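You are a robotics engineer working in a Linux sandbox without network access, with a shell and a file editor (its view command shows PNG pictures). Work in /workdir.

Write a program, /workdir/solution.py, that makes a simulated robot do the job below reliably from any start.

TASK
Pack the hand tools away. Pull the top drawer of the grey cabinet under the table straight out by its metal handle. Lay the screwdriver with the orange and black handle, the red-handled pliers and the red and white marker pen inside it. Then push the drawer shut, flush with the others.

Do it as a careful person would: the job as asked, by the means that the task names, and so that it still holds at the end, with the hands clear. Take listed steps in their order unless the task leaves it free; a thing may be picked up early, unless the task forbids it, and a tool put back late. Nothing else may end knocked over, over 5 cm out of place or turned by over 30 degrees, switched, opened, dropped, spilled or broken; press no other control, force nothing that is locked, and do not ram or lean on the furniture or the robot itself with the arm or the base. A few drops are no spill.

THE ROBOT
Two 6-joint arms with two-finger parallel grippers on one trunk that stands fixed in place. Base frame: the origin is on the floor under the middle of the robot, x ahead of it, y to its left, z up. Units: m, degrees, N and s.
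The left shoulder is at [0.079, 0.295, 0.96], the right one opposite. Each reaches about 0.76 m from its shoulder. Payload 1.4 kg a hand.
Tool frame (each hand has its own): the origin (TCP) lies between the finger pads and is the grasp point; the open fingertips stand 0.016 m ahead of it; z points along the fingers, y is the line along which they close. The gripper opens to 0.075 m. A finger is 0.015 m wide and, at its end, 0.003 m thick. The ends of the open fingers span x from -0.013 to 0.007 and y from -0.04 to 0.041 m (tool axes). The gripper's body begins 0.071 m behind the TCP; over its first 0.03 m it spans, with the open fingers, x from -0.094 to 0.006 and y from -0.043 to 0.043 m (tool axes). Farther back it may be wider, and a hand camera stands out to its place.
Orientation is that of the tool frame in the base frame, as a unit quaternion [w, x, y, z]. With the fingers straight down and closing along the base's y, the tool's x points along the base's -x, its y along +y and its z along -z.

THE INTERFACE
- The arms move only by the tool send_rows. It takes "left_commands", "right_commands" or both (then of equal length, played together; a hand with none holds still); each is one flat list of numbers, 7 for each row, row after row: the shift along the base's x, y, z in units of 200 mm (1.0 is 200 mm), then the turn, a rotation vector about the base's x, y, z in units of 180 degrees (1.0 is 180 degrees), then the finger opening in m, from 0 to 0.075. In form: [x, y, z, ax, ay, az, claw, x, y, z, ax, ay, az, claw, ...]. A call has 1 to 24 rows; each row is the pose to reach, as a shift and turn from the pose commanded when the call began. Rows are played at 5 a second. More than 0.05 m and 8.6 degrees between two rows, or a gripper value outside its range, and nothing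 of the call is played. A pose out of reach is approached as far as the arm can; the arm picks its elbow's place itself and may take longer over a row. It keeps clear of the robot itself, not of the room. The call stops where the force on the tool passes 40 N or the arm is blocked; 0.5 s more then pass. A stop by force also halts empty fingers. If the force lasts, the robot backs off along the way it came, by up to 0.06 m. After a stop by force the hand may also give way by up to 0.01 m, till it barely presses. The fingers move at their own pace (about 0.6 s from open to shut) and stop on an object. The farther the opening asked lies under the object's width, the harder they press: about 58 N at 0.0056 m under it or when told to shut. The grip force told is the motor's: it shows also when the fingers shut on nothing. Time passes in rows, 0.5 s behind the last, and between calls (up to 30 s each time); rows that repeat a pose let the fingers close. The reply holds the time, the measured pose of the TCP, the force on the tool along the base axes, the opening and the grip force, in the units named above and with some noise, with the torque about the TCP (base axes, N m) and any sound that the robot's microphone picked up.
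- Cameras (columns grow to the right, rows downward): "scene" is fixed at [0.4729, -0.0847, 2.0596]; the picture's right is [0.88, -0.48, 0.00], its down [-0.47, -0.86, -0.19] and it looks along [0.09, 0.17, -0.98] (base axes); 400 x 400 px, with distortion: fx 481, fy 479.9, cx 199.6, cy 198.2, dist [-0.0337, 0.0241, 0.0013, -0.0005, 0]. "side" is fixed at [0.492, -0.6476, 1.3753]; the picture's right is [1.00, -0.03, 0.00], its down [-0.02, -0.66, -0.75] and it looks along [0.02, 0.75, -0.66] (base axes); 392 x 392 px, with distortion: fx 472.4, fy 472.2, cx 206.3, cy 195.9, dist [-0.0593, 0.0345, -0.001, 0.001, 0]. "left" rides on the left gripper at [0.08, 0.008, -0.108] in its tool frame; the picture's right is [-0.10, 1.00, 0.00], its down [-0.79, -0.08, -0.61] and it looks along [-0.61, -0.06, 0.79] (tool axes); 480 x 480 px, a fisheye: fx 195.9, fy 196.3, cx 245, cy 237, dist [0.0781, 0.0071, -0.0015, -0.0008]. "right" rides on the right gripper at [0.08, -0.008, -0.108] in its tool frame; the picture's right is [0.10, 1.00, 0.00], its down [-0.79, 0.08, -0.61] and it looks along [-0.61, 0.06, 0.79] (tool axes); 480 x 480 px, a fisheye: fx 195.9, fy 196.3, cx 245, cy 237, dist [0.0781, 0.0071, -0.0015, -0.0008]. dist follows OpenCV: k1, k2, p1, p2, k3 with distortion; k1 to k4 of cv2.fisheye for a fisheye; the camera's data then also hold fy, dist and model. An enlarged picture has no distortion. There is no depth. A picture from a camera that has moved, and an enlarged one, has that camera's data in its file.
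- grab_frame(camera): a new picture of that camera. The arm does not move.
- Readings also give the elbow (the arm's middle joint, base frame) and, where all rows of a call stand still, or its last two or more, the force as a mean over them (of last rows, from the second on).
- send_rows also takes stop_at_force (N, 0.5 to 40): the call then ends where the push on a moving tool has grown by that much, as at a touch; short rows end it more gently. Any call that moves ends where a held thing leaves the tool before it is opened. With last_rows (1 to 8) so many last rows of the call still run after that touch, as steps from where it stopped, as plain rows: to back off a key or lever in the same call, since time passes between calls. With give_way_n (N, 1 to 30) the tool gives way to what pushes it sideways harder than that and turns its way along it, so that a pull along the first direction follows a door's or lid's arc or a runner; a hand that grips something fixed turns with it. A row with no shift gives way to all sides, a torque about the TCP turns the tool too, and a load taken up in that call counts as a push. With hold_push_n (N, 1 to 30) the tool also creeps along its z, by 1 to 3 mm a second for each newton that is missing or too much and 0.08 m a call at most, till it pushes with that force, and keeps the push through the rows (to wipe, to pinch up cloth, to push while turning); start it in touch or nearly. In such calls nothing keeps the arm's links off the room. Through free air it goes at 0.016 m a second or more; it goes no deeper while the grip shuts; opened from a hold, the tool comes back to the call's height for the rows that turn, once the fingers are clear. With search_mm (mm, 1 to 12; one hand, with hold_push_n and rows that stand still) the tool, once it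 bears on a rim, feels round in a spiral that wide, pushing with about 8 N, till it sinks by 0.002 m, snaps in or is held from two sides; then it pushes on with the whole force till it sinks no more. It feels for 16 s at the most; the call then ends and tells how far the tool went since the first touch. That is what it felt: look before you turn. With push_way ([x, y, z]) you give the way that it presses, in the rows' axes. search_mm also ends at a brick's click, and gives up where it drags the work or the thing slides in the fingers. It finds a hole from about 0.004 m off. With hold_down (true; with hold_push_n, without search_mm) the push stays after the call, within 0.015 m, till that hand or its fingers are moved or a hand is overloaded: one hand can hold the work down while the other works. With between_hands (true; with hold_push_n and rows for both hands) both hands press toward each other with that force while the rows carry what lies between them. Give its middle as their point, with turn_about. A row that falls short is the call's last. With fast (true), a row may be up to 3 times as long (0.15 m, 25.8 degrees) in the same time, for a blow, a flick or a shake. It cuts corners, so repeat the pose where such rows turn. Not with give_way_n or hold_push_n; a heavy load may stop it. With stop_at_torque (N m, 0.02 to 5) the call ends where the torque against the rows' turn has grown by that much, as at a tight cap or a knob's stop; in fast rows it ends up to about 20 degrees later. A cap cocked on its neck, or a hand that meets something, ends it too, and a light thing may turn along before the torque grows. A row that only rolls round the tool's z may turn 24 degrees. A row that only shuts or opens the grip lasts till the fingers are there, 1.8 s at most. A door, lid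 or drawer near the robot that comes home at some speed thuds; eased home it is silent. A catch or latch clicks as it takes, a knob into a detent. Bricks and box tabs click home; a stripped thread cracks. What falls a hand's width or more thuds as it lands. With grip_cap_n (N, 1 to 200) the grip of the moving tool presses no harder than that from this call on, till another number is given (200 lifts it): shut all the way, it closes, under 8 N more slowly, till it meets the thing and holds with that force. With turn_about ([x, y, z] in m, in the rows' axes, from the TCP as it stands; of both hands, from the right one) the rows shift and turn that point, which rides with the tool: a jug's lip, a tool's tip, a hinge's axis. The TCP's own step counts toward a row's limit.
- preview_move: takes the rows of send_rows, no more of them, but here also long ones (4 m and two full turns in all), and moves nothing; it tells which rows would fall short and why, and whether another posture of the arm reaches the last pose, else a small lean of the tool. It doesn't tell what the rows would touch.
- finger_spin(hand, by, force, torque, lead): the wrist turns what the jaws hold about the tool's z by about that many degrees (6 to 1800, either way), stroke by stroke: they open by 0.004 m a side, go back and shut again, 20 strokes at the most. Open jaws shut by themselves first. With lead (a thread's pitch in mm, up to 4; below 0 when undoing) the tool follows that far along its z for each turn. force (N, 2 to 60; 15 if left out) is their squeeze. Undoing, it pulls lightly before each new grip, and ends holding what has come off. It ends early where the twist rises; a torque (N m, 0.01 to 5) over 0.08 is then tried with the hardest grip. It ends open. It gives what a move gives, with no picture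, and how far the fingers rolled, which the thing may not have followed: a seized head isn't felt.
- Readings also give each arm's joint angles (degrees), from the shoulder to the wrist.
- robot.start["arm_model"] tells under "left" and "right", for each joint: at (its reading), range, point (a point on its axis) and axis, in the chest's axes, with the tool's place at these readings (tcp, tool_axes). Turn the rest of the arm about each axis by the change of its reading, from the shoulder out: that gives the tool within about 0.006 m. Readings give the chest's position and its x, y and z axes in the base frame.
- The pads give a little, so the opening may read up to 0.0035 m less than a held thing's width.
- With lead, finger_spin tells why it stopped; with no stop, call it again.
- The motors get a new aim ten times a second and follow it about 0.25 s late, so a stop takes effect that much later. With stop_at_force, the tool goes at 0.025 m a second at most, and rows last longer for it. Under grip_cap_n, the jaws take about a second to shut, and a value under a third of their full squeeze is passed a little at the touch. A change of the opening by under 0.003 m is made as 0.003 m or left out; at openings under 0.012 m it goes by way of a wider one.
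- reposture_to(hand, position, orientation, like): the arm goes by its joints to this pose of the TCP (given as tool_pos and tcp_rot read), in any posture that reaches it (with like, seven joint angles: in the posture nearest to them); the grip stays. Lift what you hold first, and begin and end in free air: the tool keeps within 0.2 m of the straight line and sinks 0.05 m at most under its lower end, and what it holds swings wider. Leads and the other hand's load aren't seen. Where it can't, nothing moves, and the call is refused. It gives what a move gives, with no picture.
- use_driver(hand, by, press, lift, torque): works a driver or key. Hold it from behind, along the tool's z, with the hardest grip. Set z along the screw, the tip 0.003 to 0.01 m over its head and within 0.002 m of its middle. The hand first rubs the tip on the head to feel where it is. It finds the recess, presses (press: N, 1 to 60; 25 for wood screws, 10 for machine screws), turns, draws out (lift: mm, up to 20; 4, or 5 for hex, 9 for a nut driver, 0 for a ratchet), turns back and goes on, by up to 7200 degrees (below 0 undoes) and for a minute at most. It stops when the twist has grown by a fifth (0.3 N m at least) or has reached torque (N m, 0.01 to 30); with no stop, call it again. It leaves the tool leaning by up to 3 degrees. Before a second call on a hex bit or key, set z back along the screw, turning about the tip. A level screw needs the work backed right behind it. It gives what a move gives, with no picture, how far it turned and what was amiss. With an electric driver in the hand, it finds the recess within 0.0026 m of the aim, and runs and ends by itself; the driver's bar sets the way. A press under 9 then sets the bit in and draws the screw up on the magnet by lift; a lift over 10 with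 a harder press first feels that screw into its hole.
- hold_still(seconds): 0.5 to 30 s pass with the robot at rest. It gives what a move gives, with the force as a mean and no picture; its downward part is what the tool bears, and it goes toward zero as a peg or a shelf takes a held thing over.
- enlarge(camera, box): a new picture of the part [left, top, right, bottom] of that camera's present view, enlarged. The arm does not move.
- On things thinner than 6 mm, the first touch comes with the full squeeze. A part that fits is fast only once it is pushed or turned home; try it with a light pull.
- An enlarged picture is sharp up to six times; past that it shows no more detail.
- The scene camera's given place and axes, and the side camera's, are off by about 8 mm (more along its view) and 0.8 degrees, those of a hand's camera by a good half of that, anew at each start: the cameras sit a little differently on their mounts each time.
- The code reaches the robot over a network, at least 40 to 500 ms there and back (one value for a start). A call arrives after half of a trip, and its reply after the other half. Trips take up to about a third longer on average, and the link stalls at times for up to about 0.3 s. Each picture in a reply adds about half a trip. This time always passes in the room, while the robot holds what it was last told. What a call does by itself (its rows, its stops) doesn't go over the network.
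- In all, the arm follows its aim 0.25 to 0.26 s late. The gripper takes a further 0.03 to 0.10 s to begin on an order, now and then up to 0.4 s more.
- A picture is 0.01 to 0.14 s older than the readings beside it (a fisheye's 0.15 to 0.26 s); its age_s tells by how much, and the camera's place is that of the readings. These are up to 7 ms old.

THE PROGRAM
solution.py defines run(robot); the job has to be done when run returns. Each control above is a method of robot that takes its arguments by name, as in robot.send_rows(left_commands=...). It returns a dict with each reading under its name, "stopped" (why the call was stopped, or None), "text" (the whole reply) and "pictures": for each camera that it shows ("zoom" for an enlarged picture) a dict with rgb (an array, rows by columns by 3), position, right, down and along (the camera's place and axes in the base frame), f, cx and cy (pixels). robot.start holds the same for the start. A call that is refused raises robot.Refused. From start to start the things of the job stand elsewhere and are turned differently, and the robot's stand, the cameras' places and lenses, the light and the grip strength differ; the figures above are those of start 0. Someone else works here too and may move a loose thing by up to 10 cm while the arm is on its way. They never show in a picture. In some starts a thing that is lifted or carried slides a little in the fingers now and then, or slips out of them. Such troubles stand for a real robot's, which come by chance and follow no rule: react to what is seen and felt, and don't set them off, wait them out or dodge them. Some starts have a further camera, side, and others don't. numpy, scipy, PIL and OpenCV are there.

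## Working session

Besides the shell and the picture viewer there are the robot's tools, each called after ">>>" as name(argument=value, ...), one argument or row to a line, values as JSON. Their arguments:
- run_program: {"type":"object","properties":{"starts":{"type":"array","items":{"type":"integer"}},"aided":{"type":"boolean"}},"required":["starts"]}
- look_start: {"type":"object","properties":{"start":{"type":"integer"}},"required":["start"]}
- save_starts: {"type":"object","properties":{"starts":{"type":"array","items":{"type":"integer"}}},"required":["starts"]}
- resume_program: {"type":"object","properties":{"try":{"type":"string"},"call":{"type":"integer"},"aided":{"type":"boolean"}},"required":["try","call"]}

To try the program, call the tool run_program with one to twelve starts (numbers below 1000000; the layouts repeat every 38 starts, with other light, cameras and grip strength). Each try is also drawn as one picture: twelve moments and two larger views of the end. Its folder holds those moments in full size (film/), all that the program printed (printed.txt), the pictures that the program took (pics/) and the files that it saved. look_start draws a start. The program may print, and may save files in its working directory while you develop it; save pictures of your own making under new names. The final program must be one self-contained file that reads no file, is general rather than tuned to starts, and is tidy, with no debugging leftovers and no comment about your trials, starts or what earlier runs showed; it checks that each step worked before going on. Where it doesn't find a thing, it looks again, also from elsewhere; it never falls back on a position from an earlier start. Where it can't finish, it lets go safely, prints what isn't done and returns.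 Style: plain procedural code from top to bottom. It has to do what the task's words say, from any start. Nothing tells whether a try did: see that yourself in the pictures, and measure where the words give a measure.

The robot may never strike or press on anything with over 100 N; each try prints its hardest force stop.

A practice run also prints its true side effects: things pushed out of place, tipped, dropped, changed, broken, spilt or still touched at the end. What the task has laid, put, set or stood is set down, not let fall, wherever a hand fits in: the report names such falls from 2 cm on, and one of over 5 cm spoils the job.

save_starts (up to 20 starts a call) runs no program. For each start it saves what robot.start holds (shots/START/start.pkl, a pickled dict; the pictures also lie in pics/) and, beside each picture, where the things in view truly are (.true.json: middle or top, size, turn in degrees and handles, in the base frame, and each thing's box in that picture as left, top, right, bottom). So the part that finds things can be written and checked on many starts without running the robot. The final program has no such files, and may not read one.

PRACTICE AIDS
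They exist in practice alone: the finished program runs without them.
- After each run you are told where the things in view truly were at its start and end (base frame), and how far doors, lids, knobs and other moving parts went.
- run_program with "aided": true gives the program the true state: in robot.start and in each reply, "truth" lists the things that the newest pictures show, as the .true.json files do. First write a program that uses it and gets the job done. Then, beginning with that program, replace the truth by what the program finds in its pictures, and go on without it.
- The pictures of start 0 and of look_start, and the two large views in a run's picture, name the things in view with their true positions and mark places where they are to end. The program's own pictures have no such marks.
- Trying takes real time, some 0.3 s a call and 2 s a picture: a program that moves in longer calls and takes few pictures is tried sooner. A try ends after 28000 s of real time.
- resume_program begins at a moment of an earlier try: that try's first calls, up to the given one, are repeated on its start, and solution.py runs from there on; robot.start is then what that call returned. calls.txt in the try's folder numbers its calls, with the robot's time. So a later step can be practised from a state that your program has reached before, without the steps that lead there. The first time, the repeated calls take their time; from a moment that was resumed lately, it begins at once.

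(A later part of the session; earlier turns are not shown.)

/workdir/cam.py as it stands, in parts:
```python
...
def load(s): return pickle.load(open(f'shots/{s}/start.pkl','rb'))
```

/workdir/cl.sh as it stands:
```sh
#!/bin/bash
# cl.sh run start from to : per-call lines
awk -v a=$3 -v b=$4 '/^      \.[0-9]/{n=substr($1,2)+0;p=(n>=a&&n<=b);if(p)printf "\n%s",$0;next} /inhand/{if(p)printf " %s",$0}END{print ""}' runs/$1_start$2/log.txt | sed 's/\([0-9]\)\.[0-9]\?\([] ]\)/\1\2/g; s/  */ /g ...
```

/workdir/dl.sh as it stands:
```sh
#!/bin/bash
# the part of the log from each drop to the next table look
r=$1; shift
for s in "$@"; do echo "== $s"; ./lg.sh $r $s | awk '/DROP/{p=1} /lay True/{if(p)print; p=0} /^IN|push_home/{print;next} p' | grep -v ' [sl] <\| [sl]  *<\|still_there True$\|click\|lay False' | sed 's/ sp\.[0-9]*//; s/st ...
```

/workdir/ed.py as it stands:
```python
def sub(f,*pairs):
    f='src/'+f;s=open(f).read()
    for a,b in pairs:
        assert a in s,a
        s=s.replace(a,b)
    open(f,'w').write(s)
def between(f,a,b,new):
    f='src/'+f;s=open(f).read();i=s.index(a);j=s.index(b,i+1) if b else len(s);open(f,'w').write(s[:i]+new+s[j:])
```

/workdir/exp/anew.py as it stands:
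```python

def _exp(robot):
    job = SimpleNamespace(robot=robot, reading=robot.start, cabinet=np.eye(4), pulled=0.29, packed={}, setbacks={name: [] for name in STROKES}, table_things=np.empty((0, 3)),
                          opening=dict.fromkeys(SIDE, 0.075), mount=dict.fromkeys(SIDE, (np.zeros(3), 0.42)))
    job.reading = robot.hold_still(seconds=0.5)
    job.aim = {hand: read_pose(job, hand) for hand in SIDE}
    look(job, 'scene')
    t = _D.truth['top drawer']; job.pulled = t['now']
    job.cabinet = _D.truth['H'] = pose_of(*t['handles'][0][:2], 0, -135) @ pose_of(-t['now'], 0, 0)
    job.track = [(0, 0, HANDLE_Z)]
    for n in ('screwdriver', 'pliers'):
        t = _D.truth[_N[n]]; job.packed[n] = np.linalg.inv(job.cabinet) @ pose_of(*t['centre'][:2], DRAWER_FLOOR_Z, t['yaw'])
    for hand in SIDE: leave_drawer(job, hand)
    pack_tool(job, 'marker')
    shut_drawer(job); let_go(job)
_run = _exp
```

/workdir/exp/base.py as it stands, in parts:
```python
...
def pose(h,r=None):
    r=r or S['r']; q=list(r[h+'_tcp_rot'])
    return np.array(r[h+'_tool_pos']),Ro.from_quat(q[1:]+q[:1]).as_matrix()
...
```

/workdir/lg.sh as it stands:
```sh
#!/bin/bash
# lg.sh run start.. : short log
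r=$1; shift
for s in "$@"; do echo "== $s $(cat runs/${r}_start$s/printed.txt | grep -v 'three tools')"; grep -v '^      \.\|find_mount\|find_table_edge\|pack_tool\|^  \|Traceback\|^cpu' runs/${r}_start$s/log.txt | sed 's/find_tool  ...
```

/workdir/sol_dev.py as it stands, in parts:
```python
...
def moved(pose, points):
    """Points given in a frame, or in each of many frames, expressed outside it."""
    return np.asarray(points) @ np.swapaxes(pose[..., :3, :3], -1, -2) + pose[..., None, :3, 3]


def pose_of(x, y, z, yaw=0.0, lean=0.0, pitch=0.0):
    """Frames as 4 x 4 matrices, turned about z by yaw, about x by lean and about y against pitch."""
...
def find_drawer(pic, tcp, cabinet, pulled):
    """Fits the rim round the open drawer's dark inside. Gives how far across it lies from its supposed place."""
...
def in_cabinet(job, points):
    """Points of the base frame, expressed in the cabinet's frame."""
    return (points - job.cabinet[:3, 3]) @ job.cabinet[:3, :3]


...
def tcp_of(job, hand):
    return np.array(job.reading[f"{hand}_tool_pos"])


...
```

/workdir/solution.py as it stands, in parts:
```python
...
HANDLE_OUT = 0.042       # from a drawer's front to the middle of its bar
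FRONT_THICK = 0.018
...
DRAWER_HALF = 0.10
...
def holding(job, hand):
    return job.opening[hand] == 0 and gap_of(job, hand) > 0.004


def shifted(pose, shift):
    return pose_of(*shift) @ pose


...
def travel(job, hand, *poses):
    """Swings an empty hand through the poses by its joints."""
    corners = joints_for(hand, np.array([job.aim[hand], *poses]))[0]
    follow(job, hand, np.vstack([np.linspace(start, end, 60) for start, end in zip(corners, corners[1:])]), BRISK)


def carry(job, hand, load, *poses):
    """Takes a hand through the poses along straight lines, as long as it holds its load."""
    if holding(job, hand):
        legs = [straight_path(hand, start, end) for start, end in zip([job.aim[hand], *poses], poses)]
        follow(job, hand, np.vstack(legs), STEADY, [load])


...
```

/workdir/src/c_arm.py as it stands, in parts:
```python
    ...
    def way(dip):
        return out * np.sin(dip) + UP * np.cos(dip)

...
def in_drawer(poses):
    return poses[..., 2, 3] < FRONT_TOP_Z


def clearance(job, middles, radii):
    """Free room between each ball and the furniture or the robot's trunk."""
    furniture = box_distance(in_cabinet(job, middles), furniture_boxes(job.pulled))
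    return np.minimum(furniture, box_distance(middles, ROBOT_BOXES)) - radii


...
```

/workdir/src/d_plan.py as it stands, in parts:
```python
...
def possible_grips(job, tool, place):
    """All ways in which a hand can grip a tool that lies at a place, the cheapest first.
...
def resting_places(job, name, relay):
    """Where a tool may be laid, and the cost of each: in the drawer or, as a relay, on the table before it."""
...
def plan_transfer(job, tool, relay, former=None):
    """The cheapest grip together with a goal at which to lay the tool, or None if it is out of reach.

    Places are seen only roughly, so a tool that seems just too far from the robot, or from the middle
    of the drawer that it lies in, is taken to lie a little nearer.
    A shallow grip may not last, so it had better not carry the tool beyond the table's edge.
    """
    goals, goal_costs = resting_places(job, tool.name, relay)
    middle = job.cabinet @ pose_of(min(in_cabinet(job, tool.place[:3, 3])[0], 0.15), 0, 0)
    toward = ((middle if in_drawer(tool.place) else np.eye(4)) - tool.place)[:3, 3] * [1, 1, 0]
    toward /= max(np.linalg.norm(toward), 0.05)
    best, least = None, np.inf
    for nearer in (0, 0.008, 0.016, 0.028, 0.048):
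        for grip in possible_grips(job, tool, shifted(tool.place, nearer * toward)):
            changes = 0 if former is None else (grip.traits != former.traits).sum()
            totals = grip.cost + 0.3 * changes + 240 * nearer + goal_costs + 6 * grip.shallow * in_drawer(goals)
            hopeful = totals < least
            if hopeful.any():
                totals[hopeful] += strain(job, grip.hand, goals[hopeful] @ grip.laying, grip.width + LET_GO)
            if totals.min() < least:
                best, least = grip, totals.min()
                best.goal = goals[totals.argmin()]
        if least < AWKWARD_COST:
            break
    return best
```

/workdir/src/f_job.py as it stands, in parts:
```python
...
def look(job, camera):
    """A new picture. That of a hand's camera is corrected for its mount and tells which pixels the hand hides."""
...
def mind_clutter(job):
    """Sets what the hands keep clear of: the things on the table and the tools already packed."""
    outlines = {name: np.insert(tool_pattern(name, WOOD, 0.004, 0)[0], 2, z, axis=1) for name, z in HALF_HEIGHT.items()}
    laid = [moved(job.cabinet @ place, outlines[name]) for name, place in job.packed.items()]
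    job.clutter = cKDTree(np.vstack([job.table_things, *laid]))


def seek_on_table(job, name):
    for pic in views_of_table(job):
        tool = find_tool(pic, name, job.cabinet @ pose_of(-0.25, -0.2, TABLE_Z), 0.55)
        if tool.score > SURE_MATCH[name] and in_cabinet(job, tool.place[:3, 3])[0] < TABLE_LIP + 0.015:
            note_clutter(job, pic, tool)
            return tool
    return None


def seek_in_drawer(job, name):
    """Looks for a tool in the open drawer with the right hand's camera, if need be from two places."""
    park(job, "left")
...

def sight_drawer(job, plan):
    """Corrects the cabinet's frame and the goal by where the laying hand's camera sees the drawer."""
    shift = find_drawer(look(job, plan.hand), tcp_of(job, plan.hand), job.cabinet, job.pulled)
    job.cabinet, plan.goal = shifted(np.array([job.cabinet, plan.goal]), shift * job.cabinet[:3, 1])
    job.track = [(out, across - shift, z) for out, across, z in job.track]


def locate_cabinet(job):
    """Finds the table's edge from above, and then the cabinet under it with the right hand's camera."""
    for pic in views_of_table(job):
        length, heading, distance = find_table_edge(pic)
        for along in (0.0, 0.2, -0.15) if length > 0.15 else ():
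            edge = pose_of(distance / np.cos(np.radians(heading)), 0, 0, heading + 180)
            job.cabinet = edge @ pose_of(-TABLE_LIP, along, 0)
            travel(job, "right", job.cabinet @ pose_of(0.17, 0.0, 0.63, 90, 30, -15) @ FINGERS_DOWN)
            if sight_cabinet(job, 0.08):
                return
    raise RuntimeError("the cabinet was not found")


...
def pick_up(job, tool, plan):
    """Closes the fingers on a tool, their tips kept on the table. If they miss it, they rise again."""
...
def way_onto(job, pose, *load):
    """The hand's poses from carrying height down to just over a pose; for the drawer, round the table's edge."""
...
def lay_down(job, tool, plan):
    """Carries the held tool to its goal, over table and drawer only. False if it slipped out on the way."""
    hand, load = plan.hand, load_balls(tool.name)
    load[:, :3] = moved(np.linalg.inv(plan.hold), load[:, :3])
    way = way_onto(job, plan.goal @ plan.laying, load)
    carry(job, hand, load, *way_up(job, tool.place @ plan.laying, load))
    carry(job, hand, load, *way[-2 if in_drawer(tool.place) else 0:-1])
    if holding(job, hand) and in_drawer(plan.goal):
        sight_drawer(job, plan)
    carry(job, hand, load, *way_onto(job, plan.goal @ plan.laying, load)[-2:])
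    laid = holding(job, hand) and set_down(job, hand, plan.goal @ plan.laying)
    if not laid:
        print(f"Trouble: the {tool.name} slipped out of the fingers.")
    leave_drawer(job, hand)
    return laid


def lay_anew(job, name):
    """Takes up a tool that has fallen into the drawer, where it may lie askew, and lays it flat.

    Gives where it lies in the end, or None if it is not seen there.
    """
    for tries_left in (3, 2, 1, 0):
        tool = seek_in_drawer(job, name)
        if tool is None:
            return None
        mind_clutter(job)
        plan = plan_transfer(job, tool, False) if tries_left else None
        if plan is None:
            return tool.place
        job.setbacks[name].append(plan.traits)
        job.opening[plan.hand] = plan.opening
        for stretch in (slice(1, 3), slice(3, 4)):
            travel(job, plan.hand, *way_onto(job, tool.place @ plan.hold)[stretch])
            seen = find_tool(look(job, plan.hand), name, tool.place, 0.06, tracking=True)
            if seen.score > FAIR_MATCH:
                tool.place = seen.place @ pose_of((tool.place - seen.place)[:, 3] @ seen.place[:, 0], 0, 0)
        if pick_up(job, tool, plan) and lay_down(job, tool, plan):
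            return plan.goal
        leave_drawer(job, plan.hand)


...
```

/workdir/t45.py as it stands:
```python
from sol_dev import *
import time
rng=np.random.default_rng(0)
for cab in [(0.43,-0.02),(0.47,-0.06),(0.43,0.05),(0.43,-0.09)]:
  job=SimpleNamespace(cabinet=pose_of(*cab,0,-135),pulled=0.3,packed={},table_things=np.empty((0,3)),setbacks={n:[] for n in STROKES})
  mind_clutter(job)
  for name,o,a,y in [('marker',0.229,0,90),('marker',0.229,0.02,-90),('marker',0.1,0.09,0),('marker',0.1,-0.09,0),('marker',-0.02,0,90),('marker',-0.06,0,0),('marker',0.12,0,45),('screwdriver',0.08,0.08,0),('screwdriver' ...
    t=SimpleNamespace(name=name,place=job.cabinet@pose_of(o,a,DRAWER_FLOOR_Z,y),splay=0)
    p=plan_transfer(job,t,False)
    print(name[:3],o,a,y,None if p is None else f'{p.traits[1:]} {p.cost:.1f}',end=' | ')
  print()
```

>>> run_program(
  starts=[408,413,409,415],
  aided=true,
)

```text
start 408: the program ran to its end; ended at 890 s after 430 calls; force stops 0; side effects: pliers was dropped, not set down; marker was dropped, not set down; pliers was let fall 6 cm into its place; marker pen was let fall 11 cm into its place; picture: runs/054_start408/film.png
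truly, at the start (base frame, m): top drawer middle [0.585, 0.062, 0.537], slid to 0.0 (shut 0.0, open 0.315); cross screwdriver middle [0.298, 0.214, 0.775], turned -75.0 degrees; pliers middle [0.682, 0.398, 0.768], turned 117.0 degrees; marker pen middle [0.554, 0.093, 0.769], turned -42.0 degrees; parts brush middle [0.559, 0.332, 0.768], turned -37.0 degrees; sponge middle [0.7, 0.219, 0.776]; scorched armature middle [0.401, 0.517, 0.768], turned -53.0 degrees
truly, at the end (base frame, m): top drawer middle [0.585, 0.062, 0.537], slid to -0.0 (shut 0.0, open 0.315); cross screwdriver middle [0.647, 0.035, 0.523], turned 53.0 degrees; pliers middle [0.575, 0.065, 0.525], turned 33.0 degrees; marker pen middle [0.585, 0.031, 0.528], turned 40.0 degrees; parts box latch middle [0.209, 0.704, 0.782], turned to 13.0 degrees (shut 0.0, open 110.0); slot car tyre middle [0.214, 0.716, 0.771], turned -30.0 degrees; parts box lid middle [0.235, 0.727, 0.786], turned to 6.8 degrees (shut 0.0, open 172.0); motor armature middle [0.255, 0.687, 0.774], turned -107.0 degrees; motor end bell middle [0.202, 0.741, 0.773], turned -42.0 degrees; motor bulkhead middle [0.209, 0.732, 0.766], turned 39.0 degrees; motor armature middle [0.261, 0.678, 0.765], turned -150.0 degrees; parts box middle [0.235, 0.726, 0.77], turned -45.0 degrees; slot car chassis middle [0.248, 0.722, 0.771], turned -45.0 degrees; front axle middle [0.216, 0.754, 0.776], turned -38.0 degrees; brush holder middle [0.277, 0.695, 0.769], turned -45.0 degrees; front axle middle [0.219, 0.761, 0.777], turned -35.0 degrees
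truly, parts that move: top drawer slides from 0 (shut) to 315 (open) mm: 0 at the start, 0 to 296.8 on the way, -0 at the end; parts box lid turns from 0 (shut) to 172 (open) degrees: 6.8 at the start, 6.8 to 6.8 on the way, 6.8 at the end; gauss meter button slides from 0 (shut) to 3 (open) mm: -0 at the start, -0 to -0 on the way, -0 at the end; second drawer slides from 0 (shut) to 315 (open) mm: 0 at the start, 0 to 0 on the way, 0 at the end; third drawer slides from 0 (shut) to 315 (open) mm: 0 at the start, 0 to 0 on the way, 0 at the end; fourth drawer slides from 0 (shut) to 315 (open) mm: 0 at the start, 0 to 0 on the way, 0 at the end; armature tester button slides from 0 (shut) to 3 (open) mm: -0 at the start, -0 to -0 on the way, -0 at the end; bench scale tare button slides from 0 (shut) to 2 (open) mm: -0 at the start, -0 to -0 on the way, -0 at the end
Trouble: the screwdriver slipped out of the fingers.
Trouble: the pliers slipped out of the fingers.
Trouble: the marker slipped out of the fingers.
The three tools are in the drawer, and it is shut.

start 413: the program ran to its end; ended at 756 s after 358 calls; force stops 3, the hardest at 42 N; side effects: marker was dropped, not set down; screwdriver was dropped, not set down; pliers was dropped, not set down; cross screwdriver was let fall 29 cm into its place; pliers was let fall 20 cm into its place; marker pen was let fall 29 cm into its place; picture: runs/054_start413/film.png
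truly, at the start (base frame, m): top drawer middle [0.585, 0.203, 0.537], slid to 0.0 (shut 0.0, open 0.315); cross screwdriver middle [0.421, 0.365, 0.775], turned 105.0 degrees; pliers middle [0.646, 0.572, 0.768], turned -113.0 degrees; marker pen middle [0.499, 0.247, 0.769], turned 48.0 degrees; parts brush middle [0.559, 0.474, 0.768], turned -37.0 degrees; scorched armature middle [0.401, 0.658, 0.768], turned -53.0 degrees; rear wheelset middle [0.454, 0.66, 0.769], turned -70.0 degrees; split tyre middle [0.382, 0.686, 0.767], turned -45.0 degrees; parts tray middle [0.421, 0.675, 0.767], turned -45.0 degrees
truly, at the end (base frame, m): top drawer middle [0.585, 0.203, 0.537], slid to -0.0 (shut 0.0, open 0.315); cross screwdriver middle [0.602, 0.249, 0.526], turned -137.0 degrees; pliers middle [0.613, 0.159, 0.525], turned -126.0 degrees; parts box latch middle [0.209, 0.845, 0.782], turned to 13.0 degrees (shut 0.0, open 110.0); brush holder middle [0.277, 0.837, 0.769], turned -45.0 degrees; parts box lid middle [0.235, 0.869, 0.786], turned to 6.8 degrees (shut 0.0, open 172.0); slot car chassis middle [0.248, 0.863, 0.771], turned -45.0 degrees; motor end bell middle [0.202, 0.882, 0.773], turned -42.0 degrees; parts box middle [0.235, 0.867, 0.77], turned -45.0 degrees; body clip middle [0.284, 0.85, 0.769], turned -45.0 degrees; slot car chassis middle [0.256, 0.87, 0.771], turned -45.0 degrees; parts tray middle [0.421, 0.675, 0.767], turned -45.0 degrees; slot car chassis middle [0.263, 0.877, 0.771], turned -45.0 degrees; rear axle middle [0.213, 0.908, 0.773], turned -58.0 degrees; rear wheelset middle [0.454, 0.66, 0.769], turned -70.0 degrees
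truly, parts that move: top drawer slides from 0 (shut) to 315 (open) mm: 0 at the start, 0 to 315 on the way, -0 at the end; parts box latch turns from 0 (shut) to 110 (open) degrees: 13 at the start, 13 to 13 on the way, 13 at the end; second drawer slides from 0 (shut) to 315 (open) mm: 0 at the start, 0 to 0 on the way, 0 at the end; third drawer slides from 0 (shut) to 315 (open) mm: 0 at the start, 0 to 0 on the way, 0 at the end; armature tester button slides from 0 (shut) to 3 (open) mm: -0 at the start, -0 to -0 on the way, -0 at the end; bench scale tare button slides from 0 (shut) to 2 (open) mm: -0 at the start, -0 to -0 on the way, -0 at the end; parts box lid turns from 0 (shut) to 172 (open) degrees: 6.8 at the start, 6.8 to 6.8 on the way, 6.8 at the end; gauss meter button slides from 0 (shut) to 3 (open) mm: -0 at the start, -0 to -0 on the way, -0 at the end
Trouble: the screwdriver slipped out of the fingers.
Trouble: the pliers slipped out of the fingers.
Trouble: the marker slipped out of the fingers.
Trouble: the right arm is blocked.
Trouble: the marker could not be found.
Not done: packing the marker.

start 409: the program ran to its end; ended at 777 s after 387 calls; force stops 1, the hardest at 40 N; side effects: pliers was dropped, not set down; screwdriver was dropped, not set down; marker was dropped, not set down; cross screwdriver was let fall 30 cm into its place; pliers was let fall 31 cm into its place; marker pen was let fall 23 cm into its place; picture: runs/054_start409/film.png
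truly, at the start (base frame, m): top drawer middle [0.585, 0.204, 0.537], slid to 0.0 (shut 0.0, open 0.315); cross screwdriver middle [0.334, 0.398, 0.775], turned -99.0 degrees; pliers middle [0.684, 0.533, 0.768], turned -47.0 degrees; marker pen middle [0.689, 0.198, 0.769], turned -103.0 degrees; parts brush middle [0.558, 0.474, 0.768], turned -37.0 degrees; sponge middle [0.7, 0.361, 0.776]; cleaning rag middle [0.611, 0.227, 0.623], its own corners [[0.452, 0.218, 0.623], [0.613, 0.071, 0.624], [0.762, 0.233, 0.623], [0.601, 0.38, 0.624]], 100% lying open; scorched armature middle [0.401, 0.658, 0.768], turned -53.0 degrees; rear wheelset middle [0.454, 0.66, 0.769], turned -70.0 degrees
truly, at the end (base frame, m): top drawer middle [0.585, 0.204, 0.537], slid to -0.0 (shut 0.0, open 0.315); cross screwdriver middle [0.632, 0.211, 0.526], turned 39.0 degrees; pliers middle [0.571, 0.244, 0.524], turned 45.0 degrees; marker pen middle [0.625, 0.265, 0.525], turned -123.0 degrees; parts box latch middle [0.208, 0.845, 0.782], turned to 13.0 degrees (shut 0.0, open 110.0); parts box lid middle [0.235, 0.869, 0.786], turned to 6.8 degrees (shut 0.0, open 172.0); brush holder middle [0.277, 0.837, 0.769], turned -45.0 degrees; motor end bell middle [0.202, 0.882, 0.773], turned -42.0 degrees; slot car chassis middle [0.248, 0.863, 0.771], turned -45.0 degrees; parts box middle [0.235, 0.867, 0.77], turned -45.0 degrees; body clip middle [0.284, 0.851, 0.769], turned -45.0 degrees; slot car chassis middle [0.256, 0.87, 0.771], turned -45.0 degrees; slot car chassis middle [0.263, 0.877, 0.771], turned -45.0 degrees; parts tray middle [0.42, 0.675, 0.767], turned -45.0 degrees; rear wheelset middle [0.454, 0.66, 0.769], turned -70.0 degrees
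truly, parts that move: top drawer slides from 0 (shut) to 315 (open) mm: 0 at the start, 0 to 300 on the way, -0 at the end; parts box latch turns from 0 (shut) to 110 (open) degrees: 13 at the start, 13 to 13 on the way, 13 at the end; parts box lid turns from 0 (shut) to 172 (open) degrees: 6.8 at the start, 6.8 to 6.8 on the way, 6.8 at the end; second drawer slides from 0 (shut) to 315 (open) mm: 0 at the start, 0 to 0 on the way, 0 at the end; third drawer slides from 0 (shut) to 315 (open) mm: 0 at the start, 0 to 0 on the way, 0 at the end; fourth drawer slides from 0 (shut) to 315 (open) mm: 0 at the start, 0 to 0 on the way, 0 at the end; armature tester button slides from 0 (shut) to 3 (open) mm: -0 at the start, -0 to -0 on the way, -0 at the end; gauss meter button slides from 0 (shut) to 3 (open) mm: -0 at the start, -0 to -0 on the way, -0 at the end
Trouble: the screwdriver slipped out of the fingers.
Trouble: the pliers slipped out of the fingers.
Trouble: the marker slipped out of the fingers.
The three tools are in the drawer, and it is shut.

start 415: the program ran to its end; ended at 662 s after 322 calls; force stops 0; side effects: marker was dropped, not set down; marker pen was let fall 30 cm into its place; picture: runs/054_start415/film.png
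truly, at the start (base frame, m): top drawer middle [0.585, 0.062, 0.537], slid to 0.0 (shut 0.0, open 0.315); cross screwdriver middle [0.441, 0.242, 0.775], turned 142.0 degrees; pliers middle [0.673, 0.405, 0.768], turned 62.0 degrees; marker pen middle [0.477, 0.037, 0.769], turned -180.0 degrees; parts brush middle [0.559, 0.332, 0.768], turned -37.0 degrees; sponge middle [0.7, 0.219, 0.776]; scorched armature middle [0.401, 0.517, 0.768], turned -53.0 degrees; rear wheelset middle [0.454, 0.519, 0.769], turned -70.0 degrees; parts tray middle [0.421, 0.534, 0.767], turned -45.0 degrees; split tyre middle [0.382, 0.544, 0.767], turned -45.0 degrees; motor armature middle [0.43, 0.555, 0.768], turned -25.0 degrees; chipped motor magnet middle [0.402, 0.578, 0.768], turned -45.0 degrees
truly, at the end (base frame, m): top drawer middle [0.585, 0.062, 0.537], slid to -0.0 (shut 0.0, open 0.315); cross screwdriver middle [0.65, 0.093, 0.531], turned 62.0 degrees; pliers middle [0.567, 0.104, 0.523], turned -145.0 degrees; marker pen middle [0.59, 0.081, 0.523], turned -151.0 degrees; parts box latch middle [0.209, 0.704, 0.782], turned to 13.0 degrees (shut 0.0, open 110.0); slot car tyre middle [0.214, 0.716, 0.771], turned -30.0 degrees; slot car tyre middle [0.227, 0.713, 0.772], turned -1.0 degrees; parts box lid middle [0.235, 0.727, 0.786], turned to 6.8 degrees (shut 0.0, open 172.0); motor armature middle [0.255, 0.687, 0.774], turned -107.0 degrees; motor end bell middle [0.202, 0.741, 0.773], turned -42.0 degrees; motor bulkhead middle [0.209, 0.732, 0.766], turned 39.0 degrees; motor armature middle [0.261, 0.678, 0.765], turned -150.0 degrees; parts box middle [0.235, 0.726, 0.77], turned -45.0 degrees; front axle middle [0.216, 0.754, 0.776], turned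 -38.0 degrees; slot car chassis middle [0.248, 0.722, 0.771], turned -45.0 degrees; front axle middle [0.219, 0.761, 0.777], turned -35.0 degrees
truly, parts that move: top drawer slides from 0 (shut) to 315 (open) mm: 0 at the start, 0 to 300.3 on the way, -0 at the end; parts box lid turns from 0 (shut) to 172 (open) degrees: 6.8 at the start, 6.8 to 6.8 on the way, 6.8 at the end; gauss meter button slides from 0 (shut) to 3 (open) mm: -0 at the start, -0 to -0 on the way, -0 at the end; second drawer slides from 0 (shut) to 315 (open) mm: 0 at the start, 0 to 0 on the way, 0 at the end; third drawer slides from 0 (shut) to 315 (open) mm: 0 at the start, 0 to 0 on the way, 0 at the end; fourth drawer slides from 0 (shut) to 315 (open) mm: 0 at the start, 0 to 0 on the way, 0 at the end; armature tester button slides from 0 (shut) to 3 (open) mm: -0 at the start, -0 to -0 on the way, -0 at the end; cleaner start button slides from 0 (shut) to 3 (open) mm: -0 at the start, -0 to -0 on the way, -0 at the end
Trouble: the screwdriver slipped out of the fingers.
Trouble: the pliers slipped out of the fingers.
Trouble: the marker slipped out of the fingers.
The three tools are in the drawer, and it is shut.
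```

```bash
cd /workdir && ./dl.sh 054 408 413 409 415 | grep -v find_drawer | cut -c1-120
```

```text
== 408
54 DROP screwdriver (.158 -.030 .813)
78 scr .74 rD <.021,.000,-.012,4> [R 0 1 -15 10 2.3 <.100,.030,-165>] 
81 scr .74 rD <.011,.003,-.012,4>
84 scr .78 rD <.006,.007,-.012,4> fd .002 pick True 
## moved 116 cross screwdriver [ 6. -9. -4.] -3.0
117 lay True TRUE<.115,.064,.523,-172>t173
217 DROP pliers (.147 -.030 .658)
242 pli .68 rD <.021,.020,-.051,-3> [R 0 3 -5 5 2.3 <.120,-.030,180>] 
245 pli .72 rD <.040,.016,-.051,-3>
248 pli .40 rD <.051,.017,-.051,-10> fd .013 
!! 257 lay_anew/pick_up/close_in/nudge/reach/play  3 (R hand): the held thing L the tool; the comma pick True 
## moved 282 pliers [-13. . -37.] -2.0
284 lay True TRUE<.146,-.006,.526,171>t4
357 DROP marker (.128 .050 .658)
382 mar .61 rD <.017,.019,-.016,4> [R 0 2 10 5 2.4 <.140,.010,180>] 
385 mar .63 rD <.011,.014,-.016,5>
388 mar .63 rD <.010,.012,-.016,6> fd .008 pick True 
417 lay True TRUE<.160,.023,.528,175>t19
IN <.113,.064,.523,-172>t173 <.144,-.009,.525,168>t3 <.160,.023,.528,175>t19 <.170,-.005,.518,98>t0 .2949
427 push_home True (-.024 .057 .585)
== 413
50 DROP screwdriver (.044 -.040 .838)
73 scr .73 rD <.007,-.009,-.010,2> [R 180 1 20 45 4.1 <.080,-.040,-0>] 
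76 scr .75 rD <.007,-.001,-.010,4>
79 scr .75 rD <.005,.003,-.010,4> fd -.001 pick True 
115 lay True TRUE<.080,-.019,.526,-1>t137
147 DROP pliers (.150 .039 .779)
171 pli .64 rD <.006,-.001,-.049,5> [R 180 2 0 10 3.2 <.120,.030,30>] 
174 pli .60 rD <-.002,.002,-.049,3>
177 pli .43 rD <-.018,.011,-.049,13> fd .004 pick True 
## moved 206 pliers [ -2. -9. -41.] -1.0
208 lay True TRUE<.137,.055,.528,21>t5
236 DROP marker (.107 .050 .838)
260 mar .63 rD <-.010,.008,-.022,2> [R 0 2 -5 5 2.0 <.140,-.010,-135>] 
263 mar .68 rD <-.004,.003,-.022,0>
266 mar .65 rD <-.000,-.000,-.022,1> fd .054 pick False 
276 mar .64 rD <-.010,.010,-.021,2> [R 0 2 -5 5 3.0 <.140,-.010,-135>] 
279 mar .68 rD <-.005,.003,-.021,1>
282 mar .64 rD <-.000,-.001,-.021,2> fd .013 
## moved 294 pliers [ 8. -2. -1.] -6.0 pick True 
## moved 299 cross screwdriver [-22. -21. .] .0
## moved 299 pliers [-22. -22. .] .0
## moved 299 hex key [-22. -21. .] .0
## moved 301 pliers [-9. 10. .] -2.0
## moved 301 hex key [-10. 12. .] -1.0 fd .028 fd .028 
337 mar .56 rD <-.048,.049,-.014,20>
340 mar .56 rD <-.010,.008,-.014,-1>
IN <.098,-.021,.526,-2>t137 <.155,.050,.526,11>t7 <.151,.091,.530,180>t72 <.174,-.006,.518,106>t0 .2997
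355 push_home True (-.032 .033 .568)
356 shut_drawer True 
== 409
53 DROP screwdriver (.148 .040 .838)
77 scr .73 rD <.004,.020,-.012,-3> [R 0 2 -25 5 6.0 <.100,.040,180>] 
80 scr .70 rD <-.001,.015,-.012,-3>
83 scr .51 rD <-.004,.014,-.012,-2> fd .002 pick True 
## moved 113 cross screwdriver [-5. 5. -5.] 1.0
115 lay True TRUE<.101,.028,.526,-178>t115
193 DROP pliers (.140 -.030 .838)
217 pli .72 rD <.004,.032,-.008,-0> [R 0 4 5 0 2.7 <.100,-.030,165>] 
220 pli .76 rD <.005,.031,-.008,-1>
223 pli .59 rD <.009,.035,-.008,-10> fd .019 pick False 
242 pli .71 rD <.002,.032,-.008,-1> [R 0 3 5 5 3.2 <.120,-.040,180>] 
245 pli .77 rD <.002,.032,-.008,-2>
248 pli .76 rD <.003,.030,-.008,-2> fd .002 pick True 
282 lay True TRUE<.123,-.041,.524,179>t2
314 DROP marker (.094 .000 .764)
338 mar .71 rD <-.027,-.010,-.024,0> [R 180 5 -5 30 1.6 <.060,-.010,15>] 
341 mar .70 rD <-.031,-.007,-.024,0>
344 mar .69 rD <-.041,-.005,-.024,1> fd .017 pick True 
## moved 370 marker pen [-4. 2. -9.] -1.0
372 lay True TRUE<.069,-.016,.525,12>t126
IN <.103,.028,.526,174>t115 <.122,-.039,.524,180>t2 <.069,-.016,.525,12>t126 <.175,-.008,.518,94>t0 .2984
384 push_home True (-.025 .075 .581)
== 415
53 DROP screwdriver (.155 -.030 .694)
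78 scr .77 rD <-.028,.010,-.015,3> [R 0 0 -10 5 2.1 <.100,.030,-165>] 
81 scr .77 rD <-.026,.008,-.015,3>
84 scr .71 rD <-.022,.005,-.015,1> fd -.002 
## moved 97 hex key [ 3. -19. .] 22.0 pick True 
118 lay True TRUE<.072,.016,.531,-166>t0
149 DROP pliers (.039 -.031 .842)
173 pli .55 rD <.011,.005,-.047,-9> [R 180 5 10 10 1.7 <.120,-.050,-15>] 
176 pli .46 rD <-.007,-.001,-.047,-17>
179 pli .30 rD <-.018,-.010,-.047,-19> fd -.003 pick True 
## moved 212 pliers [-19. 6. -36.] -7.0
214 lay True TRUE<.118,-.042,.523,-9>t179
244 DROP marker (.096 -.010 .838)
267 mar .67 rD <.026,-.001,-.008,2> [R 180 6 -5 5 1.9 <.140,-.010,-15>] 
270 mar .64 rD <.022,.000,-.008,1>
273 mar .71 rD <.018,.002,-.008,1> fd -.001 pick True 
307 lay True TRUE<.117,-.010,.523,-16>t145
IN <.066,.024,.531,-163>t22 <.117,-.042,.523,-10>t179 <.117,-.010,.523,-16>t145 <.183,.019,.518,124>t0 .2913
319 push_home True (-.031 .077 .552)
```

```bash
cd /workdir && ./cl.sh 054 413 297 304 | cut -c1-150; grep '^!!' runs/054_start413/log.txt | cut -c1-150 | tail -8; python3 - <<'EOF'
from sol_dev import *
import pickle
d=pickle.load(open('runs/054_start413/p282_right.pkl','rb'))
job=SimpleNamespace(cabinet=d['cabinet'],pulled=d['pulled'],reading=d['reading'])
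t=d['truth']['marker pen']; print(in_cabinet(job,np.array(t['centre'])).round(3), t['yaw']+135, t.get('tilt'), in_cabinet(job,tcp_of(job,'right')).round(3), job.pulled)
EOF
```

```text
 .297 r6 [425 -88 543] lag [4 3 11] rot [1 0 -1] F [-1 -2 7] gap 0.023 22 [32 84 71 18 93 -13] ih [7 3 12] 1 149
 .298 r6 [425 -88 544] lag [4 4 12] rot [2 1 -2] F [1 -3 6] gap 0.0217 46 [32 84 71 18 91 -13] ih [6 3 13] 1 151
 .299 r7 [411 -100 545] lag [-9 -9 -117] rot [4 1 -1] F [2 1 -2] gap 0.0268 0 [31 81 80 12 89 -14] ih [-3 1 8] 0 162
 .300 r7 [431 -87 573] lag [10 2 -89] rot [6 -1 -1] F [-3 -1 8] gap 0.0207 0 [31 77 81 12 89 -14] ih [-38 5 -17] 0 163
 .301 r5 [436 -87 560] lag [15 2 -102] rot [9 -2 -2] F [-3 -4 0] gap 0.0047 53 [30 78 82 6 87 -14] ih [-43 7 -11] 1 80
 .302 r1 [436 -87 560] lag [-0 -0 3] rot [-0 0 -0] F [-2 -4 2] gap 0.0047 53 [30 78 82 7 87 -14] ih [-42 7 -11] 1 80
 .303 r1 [436 -87 560] lag [0 0 8] rot [-0 0 -0] F [-4 -5 6] gap 0.0046 53 [30 78 81 8 87 -14] ih [-42 8 -10] 1 80
 .304 r1 [437 -86 559] lag [1 1 12] rot [-0 0 -0] F [-3 -5 8] gap 0.0046 52 [30 79 80 8 87 -14] ih [-42 8 -10] 1 80
!! 49 lay_down/carry/follow/play/set_fingers/reach/play {'heard': 'thud'}
!! 235 lay_down/carry/follow/play/set_fingers/reach/play {'heard': 'thud'}
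!! 299 pack_tool/lay_anew/lay_down/carry/follow/play stopped in row 6 (right hand): the force on the tool passed its limit 
!! 300 pack_tool/lay_anew/lay_down/carry/follow/play stopped in row 5 (right hand): the force on the tool passed its limit 
!! 301 pack_tool/lay_anew/lay_down/carry/follow/play stopped in row 5 (right hand): the force on the tool passed its limit 
!! 353 shut_drawer/push_home/nudge/reach/play {'heard': 'click'}
[0.121 0.056 0.537] 180.0 122 [0.158 0.051 0.577] 0.2964658474401785
```

```bash
cd /workdir && grep -h 'find_drawer\|find_cabinet' runs/054_start413/log.txt | cut -c1-120; python3 - <<'EOF'
from sol_dev import *
import pickle,glob
for f in sorted(glob.glob('runs/054_start413/p*_right.pkl'))[::3]:
    d=pickle.load(open(f,'rb')); H=d['truth']['H']; e=np.linalg.inv(H)@d['cabinet']@pose_of(.15,0,0)
    t=d['truth'].get('marker pen')
    print(f[-14:-10], e[:2,3].round(3), np.degrees(e[1,0]).round(1), moved(np.linalg.inv(H),[t['centre']])[0].round(3), end=' | ')
from PIL import Image
W=Image.new('RGB',(1440,480))
for i,n in enumerate((276,279,282)): W.paste(Image.fromarray(pickle.load(open(f'runs/054_start413/p{n}_right.pkl','rb'))['pic']['rgb']),(480*i,0))
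W.save('/tmp/m413.png')
EOF
```

```text
8 find_cabinet (<0.467,0.090,0.008,-135> 0.829) ERR<0.006,-0.004,0.008,0>
11 find_cabinet (<0.464,0.090,0.000,-135> 0.867) ERR<0.009,-0.005,0.000,0>
102 find_drawer 0.026 
196 find_drawer 0.012 
p008 [0.149 0.119] 0.5 [-0.127 -0.092  0.769] | p076 [ 0.159 -0.004] 0.5 [-0.127 -0.092  0.769] | p171 [0.158 0.022] 0.5 [-0.127 -0.092  0.769] | p196 [0.158 0.022] 0.5 [-0.127 -0.092  0.769] | p266 [0.158 0.034] 0.5 [0.129 0.09  0.538] | p282 [0.158 0.034] 0.5 [0.129 0.09  0.537] | 
```

View /tmp/m413.png

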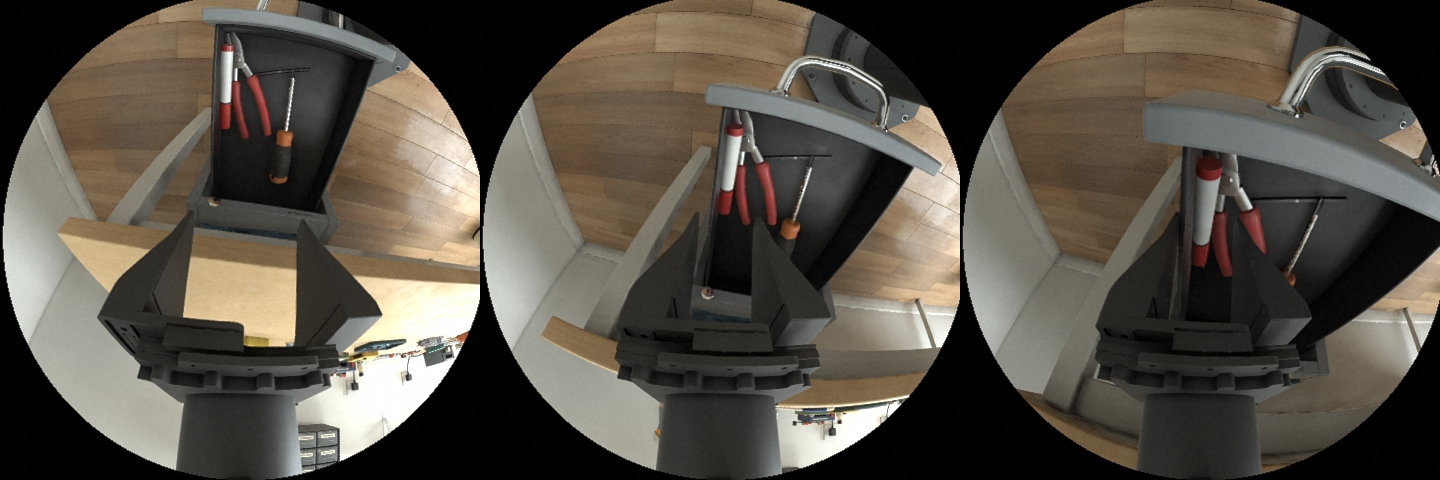

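```bash
cd /workdir && cat > t47.py <<'EOF'
from sol_dev import *
import pickle,glob,re,os
from PIL import Image
N={'scr':('screwdriver','cross screwdriver'),'pli':('pliers','pliers'),'mar':('marker','marker pen')}
top=[];lay=[]
for dd in sorted(glob.glob('runs/03[4-9]_*')+glob.glob('runs/046_*')+glob.glob('runs/05[14]_*')):
    if not os.path.exists(dd+'/log.txt'): continue
    goal=None;shift=None
    for l in open(dd+'/log.txt'):
        w=l.split()
        if len(w)<3: continue
        if w[1]=='plan_transfer' and 'goal<' in l: goal=[float(x) for x in re.search(r'goal<([^>]*)>',l).group(1).split(',')]; pl=' '.join(w[2:7])
        if w[1]=='find_drawer': shift=(int(w[0]),float(w[2]))
        if w[1]=='lay_down' and w[2]=='True' and shift and 'TRUE<' in l:
            t=[float(x) for x in re.search(r'TRUE<([^>]*)>',l).group(1).split(',')]
            if t[2]<.6: lay.append((dd[5:],shift[0],pl,shift[1],t[1]-goal[1]))
            shift=None
pickle.dump(lay,open('/tmp/lay.pkl','wb'))
a=np.array([x[3:] for x in lay]); print(len(a),'shift sd',a[:,0].std().round(4),'err sd',a[:,1].std().round(4),'err-without-shift sd',(a[:,1]-a[:,0]).std().round(4), 'mean',a.mean(0).round(4))
for x in lay:
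    if abs(x[3])>0.018 or abs(x[4])>0.022: print(*x[:3],f'{x[3]:.3f} {x[4]:.3f}')
W=Image.new('RGB',(960,480))
for i,n in enumerate((102,196)): W.paste(Image.fromarray(pickle.load(open(f'runs/054_start413/p{n}_right.pkl','rb'))['pic']['rgb']),(480*i,0))
W.save('/tmp/m413.png')
EOF
python3 t47.py
```

```text
95 shift sd 0.0108 err sd 0.0126 err-without-shift sd 0.0165 mean [ 0.0032 -0.0013]
037_start193 149 [left 0 0 0 25 0.021 -0.011
037_start41 53 [left 0 0 5 5 0.057 0.015
037_start41 149 [left 0 5 -5 10 -0.027 0.024
038_start190 53 [left 0 0 5 5 0.000 -0.024
039_start154 107 [left 180 6 25 40 -0.027 -0.007
039_start154 158 [left 0 3 0 25 0.026 -0.020
039_start177 107 [left 180 6 25 35 -0.000 0.024
039_start178 52 [left 180 0 5 10 0.019 -0.004
039_start237 228 [right 180 4 -10 40 -0.020 -0.005
039_start243 283 [right 180 4 10 35 -0.005 -0.040
051_start400 204 [right 0 3 0 0 0.001 0.024
054_start408 105 [right 0 1 -15 10 0.005 0.034
054_start408 270 [right 0 3 -5 5 0.006 0.024
054_start413 102 [right 180 1 20 45 0.026 0.021
054_start413 196 [right 180 2 0 10 0.012 0.025
```

View /tmp/m413.png

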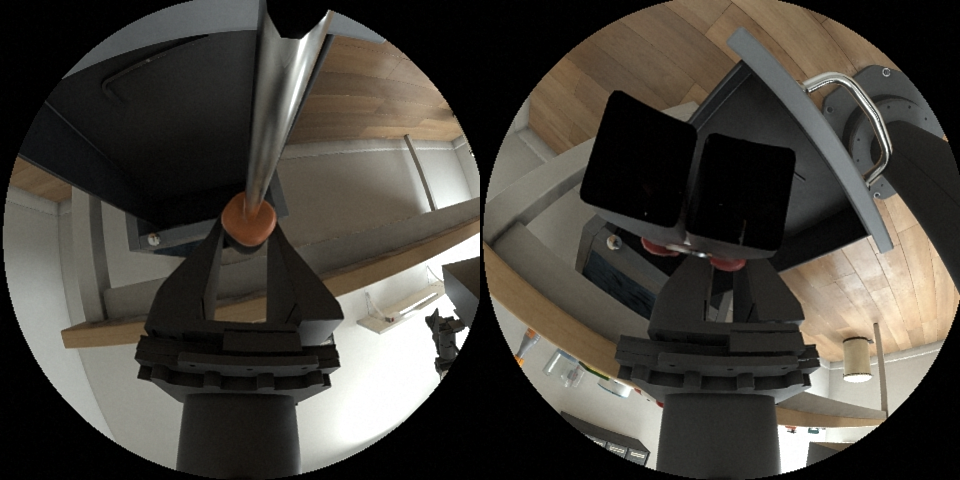

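```bash
cd /workdir && cat > t48.py <<'EOF'
from sol_dev import *
import pickle,glob,re,os
N={'scr':('screwdriver','cross screwdriver'),'pli':('pliers','pliers'),'mar':('marker','marker pen')}
res=[]
rng=np.random.default_rng(0)
for dd in sorted(glob.glob('runs/03[89]_*')+glob.glob('runs/05[14]_*')):
    for l in open(dd+'/log.txt'):
        w=l.split()
        if len(w)>4 and w[1]=='find_tool' and 'rD' in w and float(w[3])>0.55 and 'ERR<' in l:
            d=pickle.load(open(f'{dd}/p{int(w[0]):03d}_right.pkl','rb')); tcp=np.array(d['reading']['right_tool_pos'])
            if tcp[2]<0.69: continue
            t=d['truth'][N[w[2]][1]]; e=[float(x) for x in re.search(r'ERR<([^>]*)>',l).group(1).split(',')]
            seen=(pose_of(*t['centre'],t['yaw'])@pose_of(*e))[:3,3]
            true=moved(np.linalg.inv(d['truth']['H']),[t['centre']])[0][1]
            before=moved(np.linalg.inv(d['cabinet']),[seen])[0][1]-true
            s=find_drawer(d['pic'],tcp,d['cabinet'],d['pulled'])
            res.append((before,before-s,s))
a=np.array(res); print(len(a),a.mean(0).round(4),a.std(0).round(4),abs(a).max(0).round(3)); print((a[abs(a).max(1)>.015]*1000).round().astype(int).tolist())
EOF
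python3 t48.py
```

```text
83 [-0.0054  0.0014 -0.0068] [0.0162 0.0092 0.0103] [0.084 0.047 0.046]
[[-14, 3, -16], [-16, 2, -19], [34, 30, 5], [-16, -4, -12], [-16, -5, -11], [16, 4, 13], [20, 14, 7], [-18, -16, -2], [-28, -3, -25], [-25, -12, -13], [-17, -10, -8], [-16, -2, -14], [17, 7, 11], [-17, -3, -14], [-28, -8, -20], [-30, -12, -18], [18, 12, 5], [16, 16, 0], [-17, -14, -3], [-22, 6, -28], [-42, -8, -34], [-44, -7, -37], [-84, -47, -37], [-42, 4, -46]]
```

```bash
cd /workdir && python3 - <<'EOF'
from ed import *
sub('c_arm.py',('''def clearance(job, middles, radii):''','''def off_walls(job, pose, margin):
    """A pose in the drawer, shifted as far as it takes to keep a margin from the sides and the front."""
    spot = in_cabinet(job, pose[:3, 3])
    limits = np.array([job.pulled - HANDLE_OUT - FRONT_THICK, DRAWER_HALF, np.inf]) - margin
    return shifted(pose, job.cabinet[:3, :3] @ (np.clip(spot, -limits, limits) - spot))


def clearance(job, middles, radii):'''))
between('d_plan.py','    Places are seen only roughly','            changes = 0','''    Places are seen only roughly, so a tool that seems just too far off, or too near a wall, is still tried.
    A shallow grip may not last, so it had better not carry the tool beyond the table's edge.
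    """
    goals, goal_costs = resting_places(job, tool.name, relay)
    best, least = None, np.inf
    for slack in (0, 0.01, 0.02, 0.035, 0.06):
        nearer = shifted(tool.place, -slack * tool.place[:3, 3] * [1, 1, 0])
        for grip in possible_grips(job, tool, off_walls(job, tool.place, slack) if in_drawer(tool.place) else nearer):
''')
sub('d_plan.py',('240 * nearer +','200 * slack +'))
between('f_job.py','def sight_drawer(','def locate_cabinet(','''def sight_drawer(job, hand):
    """Corrects the cabinet's frame by where a hand's camera sees the drawer. Gives the correction."""
    shift = find_drawer(look(job, hand), tcp_of(job, hand), job.cabinet, job.pulled)
    job.cabinet = job.cabinet @ pose_of(0, shift, 0)
    job.track = [(out, across - shift, z) for out, across, z in job.track]
    return shift * job.cabinet[:3, 1]


''')
sub('f_job.py',
('''    carry(job, hand, load, *way[-2 if in_drawer(tool.place) else 0:-1])
    if holding(job, hand) and in_drawer(plan.goal):
        sight_drawer(job, plan)
''','''    if not in_drawer(tool.place):
        carry(job, hand, load, *way_onto(job, plan.goal @ plan.laying, load)[:-1])
        if holding(job, hand) and in_drawer(plan.goal):
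            plan.goal = shifted(plan.goal, sight_drawer(job, hand))
'''),
('''    way = way_onto(job, plan.goal @ plan.laying, load)
''',''),
('''            return None
        mind_clutter(job)
        plan = plan_transfer(job, tool, False) if tries_left else None
''','''            return None
        sight_drawer(job, "right")
        mind_clutter(job)
        plan = plan_transfer(job, tool, False) if tries_left else None
'''),
('''            travel(job, plan.hand, *way_onto(job, tool.place @ plan.hold)[stretch])
''','''            pose = off_walls(job, tool.place @ plan.hold, plan.opening / 2 + 0.02)
            travel(job, plan.hand, *way_onto(job, pose)[stretch])
'''),
('''        if pick_up(job, tool, plan) and lay_down(job, tool, plan):
            return plan.goal
''','''        tool.place = off_walls(job, tool.place, plan.opening / 2 - 0.008)
        if pick_up(job, tool, plan) and lay_down(job, tool, plan):
            return plan.goal
'''))
EOF
./build.sh && ./mk.sh | head -1; sort -n /tmp/m0 /tmp/m1 > /tmp/b; diff /tmp/a /tmp/b | cut -c1-200 | head; python3 t45.py | sed 's/  */ /g' | head -1
./build.sh && cat exp/anew.py >> solution.py && python3 -m py_compile solution.py; sed -n 234,240p runs/054_start413/calls.txt
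```

```text
38
mar 0.229 0 90 [180 5 30 5] 6.6 | mar 0.229 0.02 -90 [ 0 4 30 5] 6.3 | mar 0.1 0.09 0 [180 7 15 10] 7.4 | mar 0.1 -0.09 0 [180 7 -10 10] 8.4 | mar -0.02 0 90 None | mar -0.06 0 0 None | mar 0.12 0 45 [180 4 -5 15] 0.5 | scr 0.08 0.08 0 [180 1 -25 40] 4.8 | scr 0.08 -0.08 180 [ 0 2 20 10] 5.9 | scr 0.02 0 20 [180 1 -30 45] 7.4 | pli 0.1 0.07 0 [180 3 -10 35] 3.4 | pli 0.1 0 90 [0 3 5 0] 1.7 | 
234 500.2 s send_rows
235 502.1 s send_rows
236 504.1 s send_rows
237 510.4 s send_rows
238 512.1 s send_rows
239 512.2 s grab_frame
240 515.8 s grab_frame
```

>>> resume_program(
  try="054_start413",
  call=238,
  aided=true,
)

```text
start 413: the program ran to its end; ended at 678 s after 100 calls; force stops 1, the hardest at 40 N; side effects: marker was dropped, not set down; pliers was dropped, not set down; screwdriver was dropped, not set down; cross screwdriver was let fall 29 cm into its place; pliers was let fall 20 cm into its place; marker pen was let fall 29 cm into its place; picture: runs/055_start413/film.png
truly, at the start (base frame, m): top drawer middle [0.585, 0.203, 0.537], slid to 0.0 (shut 0.0, open 0.315); cross screwdriver middle [0.421, 0.365, 0.775], turned 105.0 degrees; pliers middle [0.646, 0.572, 0.768], turned -113.0 degrees; marker pen middle [0.499, 0.247, 0.769], turned 48.0 degrees; parts brush middle [0.559, 0.474, 0.768], turned -37.0 degrees; scorched armature middle [0.401, 0.658, 0.768], turned -53.0 degrees; rear wheelset middle [0.454, 0.66, 0.769], turned -70.0 degrees; split tyre middle [0.382, 0.686, 0.767], turned -45.0 degrees; parts tray middle [0.421, 0.675, 0.767], turned -45.0 degrees
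truly, at the end (base frame, m): top drawer middle [0.585, 0.203, 0.537], slid to -0.0 (shut 0.0, open 0.315); cross screwdriver middle [0.604, 0.247, 0.526], turned -133.0 degrees; pliers middle [0.612, 0.152, 0.527], turned -114.0 degrees; marker pen middle [0.641, 0.132, 0.536], turned 45.0 degrees; parts box latch middle [0.209, 0.845, 0.782], turned to 13.0 degrees (shut 0.0, open 110.0); brush holder middle [0.277, 0.837, 0.769], turned -45.0 degrees; parts box lid middle [0.235, 0.869, 0.786], turned to 6.8 degrees (shut 0.0, open 172.0); slot car chassis middle [0.248, 0.863, 0.771], turned -45.0 degrees; motor end bell middle [0.202, 0.882, 0.773], turned -42.0 degrees; parts box middle [0.235, 0.867, 0.77], turned -45.0 degrees; body clip middle [0.284, 0.85, 0.769], turned -45.0 degrees; slot car chassis middle [0.256, 0.87, 0.771], turned -45.0 degrees; parts tray middle [0.421, 0.675, 0.767], turned -45.0 degrees; front axle middle [0.216, 0.895, 0.776], turned -38.0 degrees; slot car chassis middle [0.263, 0.877, 0.771], turned -45.0 degrees; rear wheelset middle [0.454, 0.66, 0.769], turned -70.0 degrees
truly, parts that move: top drawer slides from 0 (shut) to 315 (open) mm: 0 at the start, 0 to 296.5 on the way, -0 at the end; second drawer slides from 0 (shut) to 315 (open) mm: 0 at the start, 0 to 0 on the way, 0 at the end; third drawer slides from 0 (shut) to 315 (open) mm: 0 at the start, 0 to 0 on the way, 0 at the end; armature tester button slides from 0 (shut) to 3 (open) mm: -0 at the start, -0 to -0 on the way, -0 at the end; bench scale tare button slides from 0 (shut) to 2 (open) mm: -0 at the start, -0 to -0 on the way, -0 at the end; gauss meter button slides from 0 (shut) to 3 (open) mm: -0 at the start, -0 to -0 on the way, -0 at the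 end; cleaner start button slides from 0 (shut) to 3 (open) mm: -0 at the start, -0 to -0 on the way, -0 at the end; cleaner lid turns from 0 (shut) to 100 (open) degrees: -0 at the start, -0 to -0 on the way, -0 at the end
```

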